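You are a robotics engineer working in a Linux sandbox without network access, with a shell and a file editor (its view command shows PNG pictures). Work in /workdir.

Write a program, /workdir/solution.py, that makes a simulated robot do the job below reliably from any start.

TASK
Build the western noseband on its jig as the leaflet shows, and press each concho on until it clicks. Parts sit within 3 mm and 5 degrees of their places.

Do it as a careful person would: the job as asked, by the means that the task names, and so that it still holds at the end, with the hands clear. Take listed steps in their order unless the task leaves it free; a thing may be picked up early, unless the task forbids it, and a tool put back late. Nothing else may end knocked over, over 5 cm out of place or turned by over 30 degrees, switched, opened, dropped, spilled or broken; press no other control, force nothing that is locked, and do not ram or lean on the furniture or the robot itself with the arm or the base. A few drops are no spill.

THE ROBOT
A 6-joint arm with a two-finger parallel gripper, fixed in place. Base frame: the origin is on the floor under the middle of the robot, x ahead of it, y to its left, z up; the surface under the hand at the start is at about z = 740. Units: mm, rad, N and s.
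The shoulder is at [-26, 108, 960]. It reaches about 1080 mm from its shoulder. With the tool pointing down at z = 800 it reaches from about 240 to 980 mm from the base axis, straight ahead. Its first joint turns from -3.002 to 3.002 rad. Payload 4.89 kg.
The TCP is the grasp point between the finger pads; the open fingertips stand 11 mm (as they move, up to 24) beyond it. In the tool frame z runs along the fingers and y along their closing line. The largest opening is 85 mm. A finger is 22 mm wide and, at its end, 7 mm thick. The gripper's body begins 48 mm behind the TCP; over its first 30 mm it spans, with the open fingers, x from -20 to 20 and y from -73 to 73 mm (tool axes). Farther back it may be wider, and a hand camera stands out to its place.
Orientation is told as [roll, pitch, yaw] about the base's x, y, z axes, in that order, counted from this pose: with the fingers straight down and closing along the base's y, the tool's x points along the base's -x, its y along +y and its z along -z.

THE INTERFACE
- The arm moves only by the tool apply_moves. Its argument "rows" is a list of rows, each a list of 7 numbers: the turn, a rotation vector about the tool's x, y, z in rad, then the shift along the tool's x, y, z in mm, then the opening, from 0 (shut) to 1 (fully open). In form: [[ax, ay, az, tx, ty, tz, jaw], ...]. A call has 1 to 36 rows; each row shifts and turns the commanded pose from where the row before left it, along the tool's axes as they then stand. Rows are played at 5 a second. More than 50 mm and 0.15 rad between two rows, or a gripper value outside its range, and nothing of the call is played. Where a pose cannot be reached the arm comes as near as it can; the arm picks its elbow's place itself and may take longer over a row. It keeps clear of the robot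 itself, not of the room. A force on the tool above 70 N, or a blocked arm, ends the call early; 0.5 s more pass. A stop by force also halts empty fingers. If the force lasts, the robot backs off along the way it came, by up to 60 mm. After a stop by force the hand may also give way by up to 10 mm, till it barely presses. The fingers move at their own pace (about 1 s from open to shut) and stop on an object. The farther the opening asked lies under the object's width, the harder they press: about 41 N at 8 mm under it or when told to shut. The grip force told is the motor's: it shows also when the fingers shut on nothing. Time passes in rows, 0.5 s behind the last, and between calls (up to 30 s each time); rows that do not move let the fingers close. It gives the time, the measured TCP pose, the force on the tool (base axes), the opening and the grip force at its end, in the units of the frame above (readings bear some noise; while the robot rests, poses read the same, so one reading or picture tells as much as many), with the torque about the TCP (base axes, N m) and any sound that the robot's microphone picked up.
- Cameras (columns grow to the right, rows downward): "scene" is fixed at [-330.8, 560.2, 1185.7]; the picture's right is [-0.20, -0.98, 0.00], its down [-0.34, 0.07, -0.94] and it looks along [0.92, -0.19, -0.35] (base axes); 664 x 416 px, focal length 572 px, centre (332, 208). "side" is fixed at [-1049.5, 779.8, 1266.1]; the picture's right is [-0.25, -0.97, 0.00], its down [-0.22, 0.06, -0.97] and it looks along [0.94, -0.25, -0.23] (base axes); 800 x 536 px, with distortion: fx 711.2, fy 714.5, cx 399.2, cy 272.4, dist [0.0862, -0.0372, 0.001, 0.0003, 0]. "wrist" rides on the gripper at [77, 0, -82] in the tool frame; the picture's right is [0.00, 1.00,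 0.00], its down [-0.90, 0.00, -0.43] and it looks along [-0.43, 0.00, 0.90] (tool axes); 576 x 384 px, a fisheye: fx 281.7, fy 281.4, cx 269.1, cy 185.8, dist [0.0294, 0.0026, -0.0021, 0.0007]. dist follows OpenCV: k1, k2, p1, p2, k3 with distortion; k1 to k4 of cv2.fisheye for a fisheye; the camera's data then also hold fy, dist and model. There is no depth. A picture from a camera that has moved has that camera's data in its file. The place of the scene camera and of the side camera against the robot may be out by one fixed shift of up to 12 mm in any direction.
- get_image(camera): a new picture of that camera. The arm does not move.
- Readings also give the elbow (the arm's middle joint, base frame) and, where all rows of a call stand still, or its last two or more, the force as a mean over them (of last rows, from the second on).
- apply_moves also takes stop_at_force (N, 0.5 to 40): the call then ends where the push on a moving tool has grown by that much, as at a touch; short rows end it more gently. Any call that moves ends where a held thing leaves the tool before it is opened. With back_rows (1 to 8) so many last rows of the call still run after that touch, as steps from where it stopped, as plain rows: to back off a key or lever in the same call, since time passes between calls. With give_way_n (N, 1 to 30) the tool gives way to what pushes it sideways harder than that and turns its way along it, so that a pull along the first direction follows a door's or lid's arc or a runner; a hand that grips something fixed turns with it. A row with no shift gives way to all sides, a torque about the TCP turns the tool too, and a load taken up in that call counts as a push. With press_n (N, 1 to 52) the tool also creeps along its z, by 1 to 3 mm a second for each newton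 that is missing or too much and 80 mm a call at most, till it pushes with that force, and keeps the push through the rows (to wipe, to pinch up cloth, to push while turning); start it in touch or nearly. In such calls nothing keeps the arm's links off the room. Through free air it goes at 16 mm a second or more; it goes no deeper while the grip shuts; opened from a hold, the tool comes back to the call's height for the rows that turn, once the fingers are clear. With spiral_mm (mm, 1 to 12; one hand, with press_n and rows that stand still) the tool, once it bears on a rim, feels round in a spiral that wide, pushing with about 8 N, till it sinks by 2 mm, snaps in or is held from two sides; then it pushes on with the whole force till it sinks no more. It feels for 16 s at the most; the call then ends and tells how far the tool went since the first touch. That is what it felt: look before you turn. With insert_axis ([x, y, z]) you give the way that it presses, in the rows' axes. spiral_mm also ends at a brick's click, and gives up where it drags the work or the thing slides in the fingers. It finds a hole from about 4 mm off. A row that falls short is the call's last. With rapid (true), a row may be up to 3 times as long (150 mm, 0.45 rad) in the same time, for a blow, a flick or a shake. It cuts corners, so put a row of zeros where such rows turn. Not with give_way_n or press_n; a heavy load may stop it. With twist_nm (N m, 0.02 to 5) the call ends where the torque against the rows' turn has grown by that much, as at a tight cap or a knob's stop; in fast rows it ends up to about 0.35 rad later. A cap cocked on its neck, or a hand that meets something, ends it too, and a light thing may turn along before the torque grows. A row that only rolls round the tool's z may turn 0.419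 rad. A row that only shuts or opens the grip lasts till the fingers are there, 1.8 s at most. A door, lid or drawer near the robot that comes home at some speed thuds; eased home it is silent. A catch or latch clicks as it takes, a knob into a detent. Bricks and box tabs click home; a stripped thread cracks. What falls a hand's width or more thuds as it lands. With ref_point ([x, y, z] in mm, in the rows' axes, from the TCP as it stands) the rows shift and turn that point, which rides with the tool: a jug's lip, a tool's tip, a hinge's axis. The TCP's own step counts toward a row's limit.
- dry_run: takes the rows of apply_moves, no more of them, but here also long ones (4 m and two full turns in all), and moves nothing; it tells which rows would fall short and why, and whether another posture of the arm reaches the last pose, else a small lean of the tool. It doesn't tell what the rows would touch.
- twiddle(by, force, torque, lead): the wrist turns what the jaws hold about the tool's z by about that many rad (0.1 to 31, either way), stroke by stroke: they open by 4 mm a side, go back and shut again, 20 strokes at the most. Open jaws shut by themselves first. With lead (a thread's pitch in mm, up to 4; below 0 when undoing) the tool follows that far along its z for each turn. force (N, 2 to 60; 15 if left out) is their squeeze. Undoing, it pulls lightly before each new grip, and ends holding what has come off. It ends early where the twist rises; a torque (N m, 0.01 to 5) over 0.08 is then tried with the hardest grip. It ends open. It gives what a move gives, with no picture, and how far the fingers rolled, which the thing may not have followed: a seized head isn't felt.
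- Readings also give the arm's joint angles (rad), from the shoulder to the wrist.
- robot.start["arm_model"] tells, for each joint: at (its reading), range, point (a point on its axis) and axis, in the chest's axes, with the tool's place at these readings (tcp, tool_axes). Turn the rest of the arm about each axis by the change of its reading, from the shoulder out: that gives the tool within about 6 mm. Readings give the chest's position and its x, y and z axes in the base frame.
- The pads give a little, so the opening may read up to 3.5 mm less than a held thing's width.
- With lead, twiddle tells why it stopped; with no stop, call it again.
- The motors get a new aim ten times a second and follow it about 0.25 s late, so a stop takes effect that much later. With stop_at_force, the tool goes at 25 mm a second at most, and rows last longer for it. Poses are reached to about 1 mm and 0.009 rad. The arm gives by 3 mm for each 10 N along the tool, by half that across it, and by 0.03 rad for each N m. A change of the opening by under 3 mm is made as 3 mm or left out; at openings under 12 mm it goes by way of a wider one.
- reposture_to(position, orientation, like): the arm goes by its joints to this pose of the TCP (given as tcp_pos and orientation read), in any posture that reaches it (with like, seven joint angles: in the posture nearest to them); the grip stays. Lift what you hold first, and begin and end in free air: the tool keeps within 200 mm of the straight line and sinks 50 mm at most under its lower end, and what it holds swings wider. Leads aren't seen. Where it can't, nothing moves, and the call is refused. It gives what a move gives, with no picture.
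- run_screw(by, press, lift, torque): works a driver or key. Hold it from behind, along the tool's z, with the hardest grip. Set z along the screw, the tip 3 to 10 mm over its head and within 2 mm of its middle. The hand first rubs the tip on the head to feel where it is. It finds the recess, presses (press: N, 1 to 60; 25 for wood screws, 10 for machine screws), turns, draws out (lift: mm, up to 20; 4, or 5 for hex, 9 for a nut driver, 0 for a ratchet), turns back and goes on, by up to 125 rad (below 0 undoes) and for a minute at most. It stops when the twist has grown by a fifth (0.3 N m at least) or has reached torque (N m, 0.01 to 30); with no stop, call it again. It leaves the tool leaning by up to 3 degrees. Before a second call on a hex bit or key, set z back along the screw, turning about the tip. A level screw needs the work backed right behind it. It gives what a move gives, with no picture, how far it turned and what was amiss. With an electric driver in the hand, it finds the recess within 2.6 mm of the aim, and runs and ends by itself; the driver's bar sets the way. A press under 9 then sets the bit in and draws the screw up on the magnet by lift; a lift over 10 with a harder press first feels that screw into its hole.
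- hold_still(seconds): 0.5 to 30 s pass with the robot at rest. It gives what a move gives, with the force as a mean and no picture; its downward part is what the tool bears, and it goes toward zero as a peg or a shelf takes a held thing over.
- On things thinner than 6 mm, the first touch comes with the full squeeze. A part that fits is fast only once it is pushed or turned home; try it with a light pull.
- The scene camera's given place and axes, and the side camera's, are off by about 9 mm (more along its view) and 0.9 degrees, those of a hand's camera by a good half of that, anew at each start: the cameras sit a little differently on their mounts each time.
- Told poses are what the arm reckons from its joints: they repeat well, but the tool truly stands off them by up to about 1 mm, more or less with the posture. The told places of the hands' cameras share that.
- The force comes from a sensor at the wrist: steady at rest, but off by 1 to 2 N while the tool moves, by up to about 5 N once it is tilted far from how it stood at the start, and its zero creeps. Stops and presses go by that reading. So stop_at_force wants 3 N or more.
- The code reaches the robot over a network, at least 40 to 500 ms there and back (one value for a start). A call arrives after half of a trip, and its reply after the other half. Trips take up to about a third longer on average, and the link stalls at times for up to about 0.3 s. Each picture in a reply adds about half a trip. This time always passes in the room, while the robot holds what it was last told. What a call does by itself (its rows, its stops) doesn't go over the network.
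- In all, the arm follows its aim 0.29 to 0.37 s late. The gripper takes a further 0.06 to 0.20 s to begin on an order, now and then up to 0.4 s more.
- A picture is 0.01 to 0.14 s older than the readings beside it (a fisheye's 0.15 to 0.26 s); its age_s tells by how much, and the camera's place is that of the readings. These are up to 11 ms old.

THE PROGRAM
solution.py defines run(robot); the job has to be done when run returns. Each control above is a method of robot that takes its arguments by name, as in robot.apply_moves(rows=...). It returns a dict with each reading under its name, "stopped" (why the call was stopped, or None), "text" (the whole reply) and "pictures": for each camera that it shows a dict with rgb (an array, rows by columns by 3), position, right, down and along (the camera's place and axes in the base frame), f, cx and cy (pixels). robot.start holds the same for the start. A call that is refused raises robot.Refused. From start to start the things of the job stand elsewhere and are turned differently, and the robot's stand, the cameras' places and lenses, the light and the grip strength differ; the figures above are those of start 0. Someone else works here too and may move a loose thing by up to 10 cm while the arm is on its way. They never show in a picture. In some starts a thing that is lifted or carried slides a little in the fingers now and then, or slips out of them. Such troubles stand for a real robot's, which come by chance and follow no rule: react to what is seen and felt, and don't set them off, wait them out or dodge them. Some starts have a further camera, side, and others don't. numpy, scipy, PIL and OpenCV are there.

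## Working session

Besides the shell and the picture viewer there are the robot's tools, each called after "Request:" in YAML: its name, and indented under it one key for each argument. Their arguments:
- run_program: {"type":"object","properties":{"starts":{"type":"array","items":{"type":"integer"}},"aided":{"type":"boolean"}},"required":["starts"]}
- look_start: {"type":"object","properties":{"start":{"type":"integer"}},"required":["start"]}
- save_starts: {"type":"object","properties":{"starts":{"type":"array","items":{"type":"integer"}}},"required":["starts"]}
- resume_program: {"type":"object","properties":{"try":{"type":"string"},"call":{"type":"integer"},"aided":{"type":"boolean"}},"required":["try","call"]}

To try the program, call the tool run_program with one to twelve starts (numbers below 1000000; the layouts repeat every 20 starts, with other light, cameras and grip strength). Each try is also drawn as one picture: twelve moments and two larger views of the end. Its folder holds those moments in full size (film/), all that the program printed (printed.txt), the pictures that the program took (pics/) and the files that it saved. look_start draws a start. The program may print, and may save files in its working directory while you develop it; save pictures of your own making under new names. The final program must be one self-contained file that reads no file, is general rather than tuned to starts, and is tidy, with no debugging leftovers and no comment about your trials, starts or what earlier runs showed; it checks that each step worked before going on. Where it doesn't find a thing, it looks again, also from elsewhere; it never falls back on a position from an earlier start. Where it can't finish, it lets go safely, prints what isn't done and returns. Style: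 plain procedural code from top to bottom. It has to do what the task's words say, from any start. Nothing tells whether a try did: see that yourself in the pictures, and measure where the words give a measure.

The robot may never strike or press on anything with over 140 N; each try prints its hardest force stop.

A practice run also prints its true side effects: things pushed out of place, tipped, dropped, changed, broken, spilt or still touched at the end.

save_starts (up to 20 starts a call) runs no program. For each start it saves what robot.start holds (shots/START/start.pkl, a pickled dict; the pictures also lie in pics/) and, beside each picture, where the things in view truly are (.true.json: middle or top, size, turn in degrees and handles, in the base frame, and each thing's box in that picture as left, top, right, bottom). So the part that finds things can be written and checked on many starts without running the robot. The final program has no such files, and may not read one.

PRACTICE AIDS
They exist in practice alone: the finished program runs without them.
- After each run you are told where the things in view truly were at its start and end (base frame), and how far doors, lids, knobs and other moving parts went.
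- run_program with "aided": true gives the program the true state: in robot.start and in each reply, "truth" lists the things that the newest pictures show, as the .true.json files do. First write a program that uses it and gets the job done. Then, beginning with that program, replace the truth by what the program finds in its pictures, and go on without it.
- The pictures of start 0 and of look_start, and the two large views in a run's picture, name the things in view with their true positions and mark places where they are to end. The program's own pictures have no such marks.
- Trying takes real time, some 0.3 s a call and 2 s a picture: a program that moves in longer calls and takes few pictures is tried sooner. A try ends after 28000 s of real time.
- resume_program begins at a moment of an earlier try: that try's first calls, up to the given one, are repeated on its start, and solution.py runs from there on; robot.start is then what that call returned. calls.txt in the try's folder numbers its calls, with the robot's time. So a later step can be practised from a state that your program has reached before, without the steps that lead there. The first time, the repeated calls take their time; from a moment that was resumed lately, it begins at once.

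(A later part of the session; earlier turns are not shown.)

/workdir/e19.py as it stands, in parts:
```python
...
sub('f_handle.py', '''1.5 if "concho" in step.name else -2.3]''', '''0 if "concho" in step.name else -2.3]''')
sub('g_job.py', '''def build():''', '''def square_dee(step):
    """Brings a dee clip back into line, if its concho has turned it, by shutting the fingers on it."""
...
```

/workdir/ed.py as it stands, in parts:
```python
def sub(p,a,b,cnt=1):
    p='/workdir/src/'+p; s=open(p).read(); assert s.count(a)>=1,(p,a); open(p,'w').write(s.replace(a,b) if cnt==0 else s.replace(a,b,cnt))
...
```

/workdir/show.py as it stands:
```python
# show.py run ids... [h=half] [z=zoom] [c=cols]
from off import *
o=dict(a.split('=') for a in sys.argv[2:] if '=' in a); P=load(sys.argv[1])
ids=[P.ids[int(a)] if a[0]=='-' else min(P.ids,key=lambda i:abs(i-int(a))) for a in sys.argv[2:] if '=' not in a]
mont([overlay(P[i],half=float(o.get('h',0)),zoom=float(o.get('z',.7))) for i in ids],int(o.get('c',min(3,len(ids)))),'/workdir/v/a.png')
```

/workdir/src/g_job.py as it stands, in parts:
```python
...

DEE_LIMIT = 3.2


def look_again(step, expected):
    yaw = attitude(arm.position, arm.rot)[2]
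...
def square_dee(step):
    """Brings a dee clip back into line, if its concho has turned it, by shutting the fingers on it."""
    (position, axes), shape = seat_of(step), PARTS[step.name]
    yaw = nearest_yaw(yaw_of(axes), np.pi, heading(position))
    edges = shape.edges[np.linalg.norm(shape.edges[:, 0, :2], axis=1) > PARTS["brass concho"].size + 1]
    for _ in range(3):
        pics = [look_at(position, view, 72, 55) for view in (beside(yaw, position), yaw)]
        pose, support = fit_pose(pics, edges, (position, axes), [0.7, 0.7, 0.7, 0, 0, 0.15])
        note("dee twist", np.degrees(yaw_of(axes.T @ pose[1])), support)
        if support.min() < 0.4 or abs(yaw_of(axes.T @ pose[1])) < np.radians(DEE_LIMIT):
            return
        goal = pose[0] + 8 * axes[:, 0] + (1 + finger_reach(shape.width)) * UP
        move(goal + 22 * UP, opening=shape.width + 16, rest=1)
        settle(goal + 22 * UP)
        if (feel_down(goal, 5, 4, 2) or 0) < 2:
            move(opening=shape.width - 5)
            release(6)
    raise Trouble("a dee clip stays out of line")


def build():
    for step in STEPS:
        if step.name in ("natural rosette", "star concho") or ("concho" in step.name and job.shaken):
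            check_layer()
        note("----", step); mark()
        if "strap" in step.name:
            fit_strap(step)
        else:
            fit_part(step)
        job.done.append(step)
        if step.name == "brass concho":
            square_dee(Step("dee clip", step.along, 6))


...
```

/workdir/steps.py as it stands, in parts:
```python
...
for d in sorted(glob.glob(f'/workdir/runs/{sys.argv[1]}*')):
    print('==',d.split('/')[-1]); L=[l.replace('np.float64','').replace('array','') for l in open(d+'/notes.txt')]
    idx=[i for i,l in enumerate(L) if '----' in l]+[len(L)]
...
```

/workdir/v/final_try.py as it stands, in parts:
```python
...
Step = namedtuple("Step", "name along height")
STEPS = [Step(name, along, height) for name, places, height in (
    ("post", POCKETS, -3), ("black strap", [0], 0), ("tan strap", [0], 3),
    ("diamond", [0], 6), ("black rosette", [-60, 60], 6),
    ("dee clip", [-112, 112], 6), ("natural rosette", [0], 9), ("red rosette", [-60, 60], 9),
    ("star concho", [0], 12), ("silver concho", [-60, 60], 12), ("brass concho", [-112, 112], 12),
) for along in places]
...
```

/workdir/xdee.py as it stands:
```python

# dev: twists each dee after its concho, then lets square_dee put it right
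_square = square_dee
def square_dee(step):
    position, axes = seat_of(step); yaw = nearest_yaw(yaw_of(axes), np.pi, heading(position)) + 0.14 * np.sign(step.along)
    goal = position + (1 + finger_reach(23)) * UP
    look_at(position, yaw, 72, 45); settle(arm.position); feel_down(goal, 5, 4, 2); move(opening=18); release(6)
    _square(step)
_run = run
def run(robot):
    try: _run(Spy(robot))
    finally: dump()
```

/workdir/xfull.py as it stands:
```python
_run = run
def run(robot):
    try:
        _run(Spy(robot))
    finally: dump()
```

Request:
run_program:
  starts: [213]

```text
start 213: the program ran to its end; ended at 1324 s after 740 calls; force stops 0; side effects: none; picture: runs/051_start213/film.png
truly, at the start (base frame, mm): noseband jig middle [543.0, 371.0, 750.0], turned -133.0 degrees; rivet post middle [161.0, 617.0, 759.0], turned 104.0 degrees; rivet post middle [233.0, 477.0, 759.0], turned -115.0 degrees; rivet post middle [166.0, 509.0, 745.0], turned 124.0 degrees; rivet post middle [141.0, 539.0, 750.0], turned -178.0 degrees; rivet post middle [194.0, 578.0, 759.0], turned -91.0 degrees; black backing strap middle [377.0, 695.0, 760.0], turned -45.0 degrees; tan stitched strap middle [778.0, 258.0, 760.0], turned -47.0 degrees; turquoise diamond middle [715.0, 199.0, 759.0], turned -47.0 degrees; black rosette middle [251.0, 699.0, 759.0], turned -45.0 degrees; black rosette middle [648.0, 270.0, 759.0], turned -47.0 degrees; red rosette middle [316.0, 634.0, 759.0], turned -45.0 degrees; red rosette middle [782.0, 127.0, 759.0], turned -47.0 degrees; natural rosette middle [381.0, 569.0, 759.0], turned -45.0 degrees; dee clip middle [224.0, 616.0, 761.0], turned -45.0 degrees; dee clip middle [302.0, 538.0, 761.0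], turned -45.0 degrees
truly, at the end (base frame, mm): noseband jig middle [543.0, 371.0, 750.0], turned -133.0 degrees; rivet post middle [619.0, 453.0, 767.0], turned 61.0 degrees; rivet post middle [467.0, 288.0, 767.0], turned -146.0 degrees; rivet post middle [544.0, 371.0, 767.0], turned 57.0 degrees; rivet post middle [584.0, 415.0, 767.0], turned 144.0 degrees; rivet post middle [503.0, 327.0, 767.0], turned -131.0 degrees; black backing strap middle [543.0, 371.0, 762.0], turned -133.0 degrees; tan stitched strap middle [543.0, 371.0, 765.0], turned -133.0 degrees; turquoise diamond middle [544.0, 372.0, 768.0], turned -133.0 degrees; black rosette middle [503.0, 327.0, 768.0], turned -51.0 degrees; black rosette middle [584.0, 415.0, 768.0], turned -34.0 degrees; red rosette middle [503.0, 326.0, 771.0], turned -52.0 degrees; red rosette middle [584.0, 415.0, 771.0], turned 6.0 degrees; natural rosette middle [543.0, 371.0, 771.0], turned -52.0 degrees; dee clip middle [629.0, 465.0, 770.0], turned 49.0 degrees; dee clip middle [457.0, 277.0, 770.0], turned -133.0 degrees
post: the part slipped out of the fingers
tan strap: the part slipped out of the fingers
The noseband is complete.
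```

```bash
cd /workdir && sed 's/np.float64//g; s/array//g; s/  */ /g' runs/051_start213/notes.txt | grep -v "force on the tool changed" | grep -E "calib|\] jig " | cut -c1-100 | paste -sd' ' | cut -c1-1500; sed 's/np.float64//g; s/array//g; s/  */ /g' runs/051_start213/notes.txt | awk '/----/{on=($0~/concho/)} on{print}' | grep -vE "candidates|check|\] jig" | cut -c1-130; python3 steps.py 051
```

```text
[34] calibration 0.19 [1.45 1.24 5.39] [0.93 0.89 0.93 0.94 0.92 0.92 0.93 0.94 0.91] [36] jig [ 0.14 -0.06 0. ] 0.12 [0.84] [49] jig [ 0.14 -0.16 0. ] 0.01 [0.96] [92] jig [-0.16 0.32 0. ] -0.01 [0.97] [138] jig [-0.16 0.04 0. ] -0.05 [0.95] [163] jig [-0.35 0.06 0. ] -0.00 [0.91] [188] jig [ 0.31 -0.38 0. ] 0.13 [0.89] [205] jig [0.07 0.17 0. ] 0.04 [0.93] [222] jig [-0. -0.04 0. ] -0.02 [0.88] [269] jig [-0. 0.19 0. ] -0.11 [0.73] [278] jig [-0. 0.11 0. ] -0.05 [0.88] [299] jig [-0. 0.01 0. ] -0.04 [0.85] [319] jig [-0. 0.11 0. ] -0.02 [0.95] [344] jig [-0.45 0.04 0. ] 0.01 [0.93] [369] jig [ 0.03 -0.23 0. ] -0.06 [0.92] [402] jig [-0.31 0.1 0. ] 0.03 [0.95] [423] jig [-0. -0.05 0. ] 0.04 [0.97] [448] jig [ 0.67 -0. 0. ] 0.02 [0.91] [463] jig [ 0.1 -0.15 0. ] 0.09 [0.9] [475] jig [-0.21 0.03 0. ] 0.03 [0.91] [495] jig [-0.35 0.05 0. ] -0.01 [0.88] [518] jig [-0.38 0.04 0. ] -0.01 [0.89] [535] jig [0.04 0.07 0. ] 0.06 [0.89] [548] jig [-0.19 -0.1 0. ] -0.03 [0.91] [579] jig [ 0.04 -0.28 0. ] -0.06 [0.92] [613] jig [-0.26 0.36 0. ] -0.02 [0.88] [643] jig [-0. 0.19 0. ] -0.01 [0.93] [699] jig [ 0.88 -0.28 0. ] 0.13 [0.81]
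[535] ---- Step(name='star concho', along=0, height=12)
[539] examine star concho (([578.4 , 129.69, 758.04]), (25.6), (0.0)) 0.73 1.00
[543] gripped star concho [578.43 130.11 781.52] o[0.003, -0.005, -0.178] F[-0.8, -0.5, 0.2] w31.6/32.4 [578.25 129.69 781.63] Non
[548] in hand 0 [-0.05 -0.06 -0.03] [-0.02 0.41 0.48] [0.73 0.73 0.74]
[553] ! [543.61 369.86 798.78] o[0.001, -0.012, 0.836] F[-0.9, -0.2, 1.2] w31.6/32.4 ["stopped in row 4: the force on the tool cha
[553] felt 7.79 [-0.9, -0.2, 1.2]
[553] down [-0.44 0.34 -2.78]
[559] examine star concho (([543.36, 370.03, 775.49]), (-61.0), (0.0)) 0.70 1.00
[559] seated? [-0.25 -0.64 2.53] -0.09 0.00
[562] ! [544.19 369.63 804.39] o[0.002, -0.005, 0.653] F[-1.2, -0.9, 2.8] w0.0/28.6 ['heard: snap', "stopped in row 7: the force o
[562] press home 20 [ 0.53 0.21 -0.25] True
[567] examine star concho (([543.84, 369.61, 774.33]), (-60.8), (0.0)) 0.67 1.00
[567] seated? [-0.27 -0. 1.37] 0.17 0.00
[567] ---- Step(name='silver concho', along=-60, height=12)
[571] examine silver concho (([716.57, 74.64, 757.7 ]), (13.5), (0.0)) 0.72 1.00
[575] gripped silver concho [716.28 74.69 780.96] o[0.005, -0.002, -0.023] F[-0.6, -0.3, 0.2] w24.8/35.1 [716.28 74.75 782.12] Non
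[579] in hand 0 [ 0.16 -0.04 0.13] [-0.01 0.23 0.01] [0.73 0.73 0.74]
[584] ! [585.23 413.4 798.51] o[0.004, -0.004, 0.561] F[-1.2, -0.4, 1.7] w24.8/34.5 ["stopped in row 4: the force on the tool chan
[584] felt 7.91 [-1.2, -0.4, 1.7]
[584] down [-0.6 -0.28 -2.91]
[590] examine silver concho (([585.43, 413.49, 775.15]), (-132.9), (0.0)) 0.67 1.00
[590] seated? [-0.73 0.6 2.19] 0.05 0.00
[595] ! [584.21 413.64 804.27] o[0.0, -0.004, 0.668] F[-1.2, -0.6, 2.4] w0.0/28.6 ['heard: snap', "stopped in row 7: the force on 
[595] press home 20 [-0.28 0.27 -0.37] True
[600] examine silver concho (([585.03, 413.27, 774.26]), (-132.8), (0.0)) 0.67 1.00
[600] seated? [-0.3 0.46 1.3 ] 0.16 0.00
[600] ---- Step(name='silver concho', along=60, height=12)
[604] examine silver concho (([654.65, 139.81, 757.62]), (13.5), (0.0)) 0.71 1.00
[609] gripped silver concho [654.15 139.98 782.43] o[0.004, -0.002, -0.026] F[-0.6, -0.6, 0.3] w24.8/33.2 [654.34 139.99 782.12] N
[613] in hand 0 [ 0.19 -0.06 0.12] [-0.01 0.27 -0.05] [0.73 0.73 0.74]
[615] ! [503.1 325.15 799.54] o[0.004, -0.006, 1.08] F[-0.7, -0.5, 2.0] w24.8/33.4 ["stopped in row 4: the force on the tool chang
[615] felt 7.49 [-0.7, -0.5, 2.0]
[615] down [ 0.08 -0.37 -2.49]
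[621] examine silver concho (([503.11, 325.8 , 774.91]), (-103.3), (0.0)) 0.70 1.00
[621] seated? [-0.4 0.02 1.95] -0.34 0.00
[624] ! [503.34 325.4 803.94] o[-0.004, -0.002, 0.632] F[-1.1, -0.8, 2.6] w0.0/29.0 ['heard: snap', "stopped in row 6: the force o
[624] press home 20 [ 0.51 -0.13 -0.71] True
[629] examine silver concho (([503.14, 325.68, 773.88]), (-132.9), (0.0)) 0.67 1.00
[629] seated? [-0.32 0.12 0.92] 0.07 0.00
[629] ---- Step(name='brass concho', along=-112, height=12)
[633] examine brass concho (([592.7 , 204.85, 757.31]), (0.0), (0.0)) 0.58 0.89
[639] gripped brass concho [592.2 205.41 782.17] o[-0.002, 0.002, 0.372] F[-0.6, -0.7, 0.0] w20.0/38.7 [592.1 205.02 782.36] None
[643] in hand 0 [ 0.53 -0.02 0.03] [-0. -0.04 0. ] [0.68 0.69 0.69]
[648] ! [620.83 451.55 799.83] o[-0.004, -0.003, 0.817] F[-1.2, -0.3, 1.5] w20.0/38.6 ["stopped in row 5: the force on the tool ch
[648] felt 8.13 [-1.2, -0.3, 1.5]
[648] down [ 0.14 -0.5 -3.13]
[654] examine brass concho (([620.76, 451.62, 775.17]), (-133.0), (0.0)) 0.63 0.79
[654] seated? [-0.64 0.33 2.21] 0.00 0.00
[657] ! [620.64 451.24 804.49] o[0.003, -0.007, 0.676] F[-1.5, -1.3, 2.3] w0.0/28.9 ['heard: snap', "stopped in row 7: the force o
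[657] press home 20 [ 0.56 -0.13 -0.15] True
[662] examine brass concho (([620.37, 451.28, 774.28]), (-133.0), (0.0)) 0.60 0.89
[662] seated? [-0.14 0.28 1.32] 0.00 0.00
[672] dee twist -7.24 [0.59 0.62]
[684] dee twist 1.79 [0.61 0.66]
[684] ---- Step(name='brass concho', along=112, height=12)
[688] examine brass concho (([640.65, 64.58, 757.88]), (0.0), (0.0)) 0.62 0.80
[694] gripped brass concho [640.78 64.75 782.05] o[0.003, -0.001, 0.112] F[-0.6, -0.6, 0.3] w20.0/38.2 [640.41 64.75 782.36] None
[699] in hand 0 [ 0.38 -0.03 -0.08] [ 0. -0.03 0. ] [0.7 0.72 0.72]
[704] ! [468.42 287.95 799.31] o[0.004, -0.005, 0.822] F[-0.4, -0.7, 2.0] w20.0/39.1 ["stopped in row 4: the force on the tool cha
[704] felt 7.85 [-0.4, -0.7, 2.0]
[704] down [-0.52 -0.34 -2.85]
[710] examine brass concho (([467.78, 287.94, 775.19]), (-133.0), (0.0)) 0.61 0.77
[710] seated? [-0.83 -0.08 2.23] 0.00 0.00
[715] ! [467.01 287.16 803.99] o[0.003, -0.003, 0.614] F[-0.8, -0.8, 3.7] w0.0/28.4 ['heard: snap', "stopped in row 7: the force o
[715] press home 20 [-0.26 -0.12 -0.65] True
[720] examine brass concho (([467.52, 287.49, 774.3 ]), (-132.9), (0.0)) 0.62 0.76
[720] seated? [-0.32 0.04 1.34] 0.00 0.00
[730] dee twist 8.77 [0.62 0.56]
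[739] dee twist -0.41 [0.53 0.6 ]
== 051_start213
60 post 40 : z0 g !slipped z0 g z18
100 post 49 : z9L111 g UP z10 g z18
237 tan strap 93 : z19 g !slipped z18 g z35L5 g z26
629 brass concho 55 : z17 g z35 z34
684 brass concho 55 : z18 g z35 z34
```

```bash
cd /workdir && cat > t50.py <<'EOF'
import re,glob,sys,numpy as np,collections
D=collections.defaultdict(list)
for p in sys.argv[1:]:
  for d in sorted(glob.glob(f'runs/{p}*')):
    for l in open(d+'/notes.txt'):
        m=re.search(r"---- Step\(name='([a-z ]*)'",l)
        if m: name=m.group(1)
        m=re.search(r"\] down \[([^\]]*)\]",l)
        if m: D[name].append(-float(m.group(1).split()[2]))
for k,v in D.items(): print(f"{k:16s} n={len(v):3d}", np.round(np.percentile(v,[0,5,25,50,75,95,100]),1))
EOF
python3 t50.py 046 047 048 049 050; python3 t50.py 051
```

```text
post             n=175 [-1.2 -0.8 -0.4 -0.1  0.2  2.2  6. ]
black strap      n= 32 [1.7 2.1 2.6 3.1 3.6 4.3 4.8]
tan strap        n= 32 [2.3 2.4 3.  3.4 4.  4.9 5.1]
diamond          n= 32 [1.3 1.7 2.4 2.8 3.1 3.9 4.7]
black rosette    n= 65 [0.7 0.9 1.7 2.  2.4 3.1 4.4]
dee clip         n= 67 [0.4 1.3 2.2 2.6 3.  4.2 7.4]
natural rosette  n= 32 [0.8 1.5 2.1 2.3 2.6 3.4 4. ]
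red rosette      n= 68 [0.4 1.1 1.9 2.5 2.9 3.4 7.8]
star concho      n= 32 [1.9 2.4 2.6 2.7 2.8 3.  3. ]
silver concho    n= 64 [1.9 2.1 2.6 2.7 2.7 2.9 3.2]
brass concho     n= 65 [1.3 1.9 2.7 2.9 3.1 3.2 5.3]
post             n=  5 [-0.7 -0.6 -0.3 -0.2 -0.2  0.1  0.1]
black strap      n=  1 [4. 4. 4. 4. 4. 4. 4.]
tan strap        n=  6 [ 8.3  8.7 10.8 13.9 14.  14.1 14.1]
diamond          n=  1 [2.2 2.2 2.2 2.2 2.2 2.2 2.2]
black rosette    n=  2 [2.2 2.2 2.3 2.3 2.4 2.4 2.4]
dee clip         n=  2 [2.5 2.5 2.6 2.7 2.8 2.9 2.9]
natural rosette  n=  1 [2.5 2.5 2.5 2.5 2.5 2.5 2.5]
red rosette      n=  2 [2.2 2.3 2.6 2.9 3.3 3.6 3.6]
star concho      n=  1 [2.8 2.8 2.8 2.8 2.8 2.8 2.8]
silver concho    n=  2 [2.5 2.5 2.6 2.7 2.8 2.9 2.9]
brass concho     n=  2 [2.8 2.9 2.9 3.  3.1 3.1 3.1]
```

```bash
cd /workdir && sed 's/np.float64//g; s/array//g; s/  */ /g' runs/051_start213/notes.txt | awk '/----/{on=($0~/tan strap/)} on{print}' | grep -v "force on the tool changed" | cut -c1-170; python3 show.py 051 241 258 262 269 278 284 z=0.72
```

```text
[237] ---- Step(name='tan strap', along=0, height=3)
[237] candidates tan strap [(0.76, 778, 256), (0.29, 572, 938)]
[241] examine tan strap (([777.31, 255.7 , 758.66]), (133.2), (0.0)) 0.64 1.00
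[245] gripped tan strap [777.57 255.77 771.59] o[0.0, 0.0, 2.321] F[0.0, -0.1, 1.4] w70.8/31.3 [777.3 255.74 771.9 ] None
[248] ! [689.27 280.37 800.59] o[-0.003, -0.004, 2.321] F[0.0, -0.1, -0.3] w17.6/1.1 ['stopped in row 5: the held thing left the tool; the commanded pose is now the measu
[248] MISHAP the part slipped out of the fingers
[254] candidates tan strap [(0.63, 729, 267)]
[258] examine tan strap (([729.27, 270.6 , 757.78]), (132.5), (0.0)) 0.48 0.85
[262] gripped tan strap [730.56 271.65 767.16] o[-0.002, 0.0, 2.313] F[1.3, 1.8, 4.2] w69.6/26.5 [729.27 270.6 771.22] None
[269] jig [-0. 0.19 0. ] -0.11 [0.73]
[269] in hand 0 [-0.58 -0.19 0.05] [ 0.06 -0.56 1.95] [0.39 0.46 0.52]
[274] felt 19.13 [-0.6, -0.3, 1.0]
[275] felt 19.13 [-0.6, -0.4, 1.3]
[275] down [ -0.87 0.58 -14.14]
[278] jig [-0. 0.11 0. ] -0.05 [0.88]
[278] in hand 0 [-0.57 -0.19 0.03] [ 0.05 -0.54 1.95] [0.39 0.46 0.52]
[283] felt 19.04 [-0.9, -0.2, 0.7]
[284] felt 19.04 [-0.8, -0.2, 1.1]
[284] down [ -1.14 -0.75 -14.05]
[289] felt 19.02 [0.0, -0.3, 0.4]
[290] felt 18.92 [-0.1, -0.4, 0.9]
[290] down [ 1.45 -0.21 -13.92]
[295] felt 18.85 [-0.6, -0.4, 0.9]
[296] felt 18.85 [-0.9, -0.2, 1.2]
[296] down [ -1.38 -0.41 -13.85]
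[299] jig [-0. 0.01 0. ] -0.04 [0.85]
[299] in hand 0 [-0.5 -0.23 -0.04] [ 0.06 -0.6 1.91] [0.38 0.46 0.52]
[304] felt 14.82 [-1.5, -0.1, 1.2]
[305] felt 14.72 [-1.3, 0.2, 1.2]
[305] down [-1.1 1.62 -9.74]
[311] examine tan strap (([542.16, 370.86, 775.47]), (48.2), (5.4)) 0.63 1.00
[311] seated? [-0.3 -2.11 11.51] 1.15 5.38
[315] gripped tan strap [540.84 370.71 781.96] o[-0.066, -0.065, 0.843] F[-0.1, -0.5, 2.7] w70.8/38.5 [540.91 370.81 788.84] None
[319] jig [-0. 0.11 0. ] -0.02 [0.95]
[319] in hand 0 [0.69 0.48 0.84] [-0.15 -0.24 0.17] [0.51 0.52 0.58]
[321] felt 13.29 [-0.2, -0.4, 0.7]
[322] felt 13.29 [-0.5, -0.8, 1.4]
[322] down [ 0.46 -0.13 -8.29]
[328] examine tan strap (([542.72, 369.96, 765.82]), (-132.8), (0.0)) 0.61 1.00
[328] seated? [-0.02 -1.11 1.86] 0.22 0.00
[330] stray? 0 None
```

View /workdir/v/a.png

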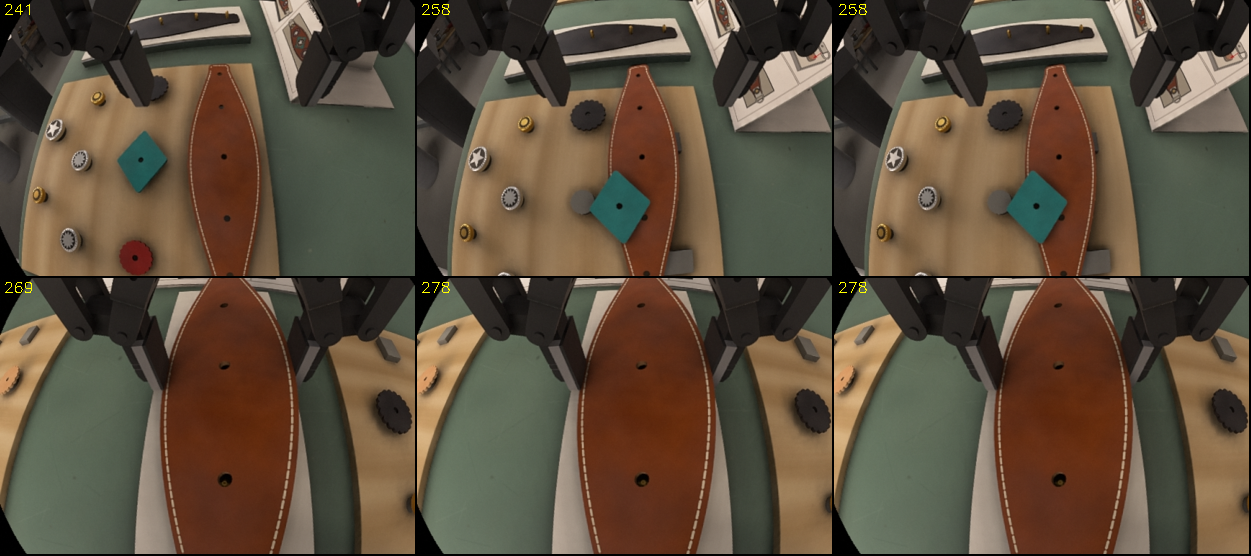

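```bash
cd /workdir && cat > e20.py <<'EOF'
from ed import *
sub('g_job.py', '''DEE_LIMIT = 3.2


''', '')
sub('g_job.py', 'np.radians(DEE_LIMIT)', 'np.radians(3)')
sub('g_job.py', '''        if step.name == "brass concho":
            square_dee(Step("dee clip", step.along, 6))
''', '''    for step in STEPS:
        if step.name == "dee clip":
            square_dee(step)
''')
EOF
python3 e20.py && ./build.sh xfull.py && ./final.sh v/final_052.py
```

```text
built
final built
```

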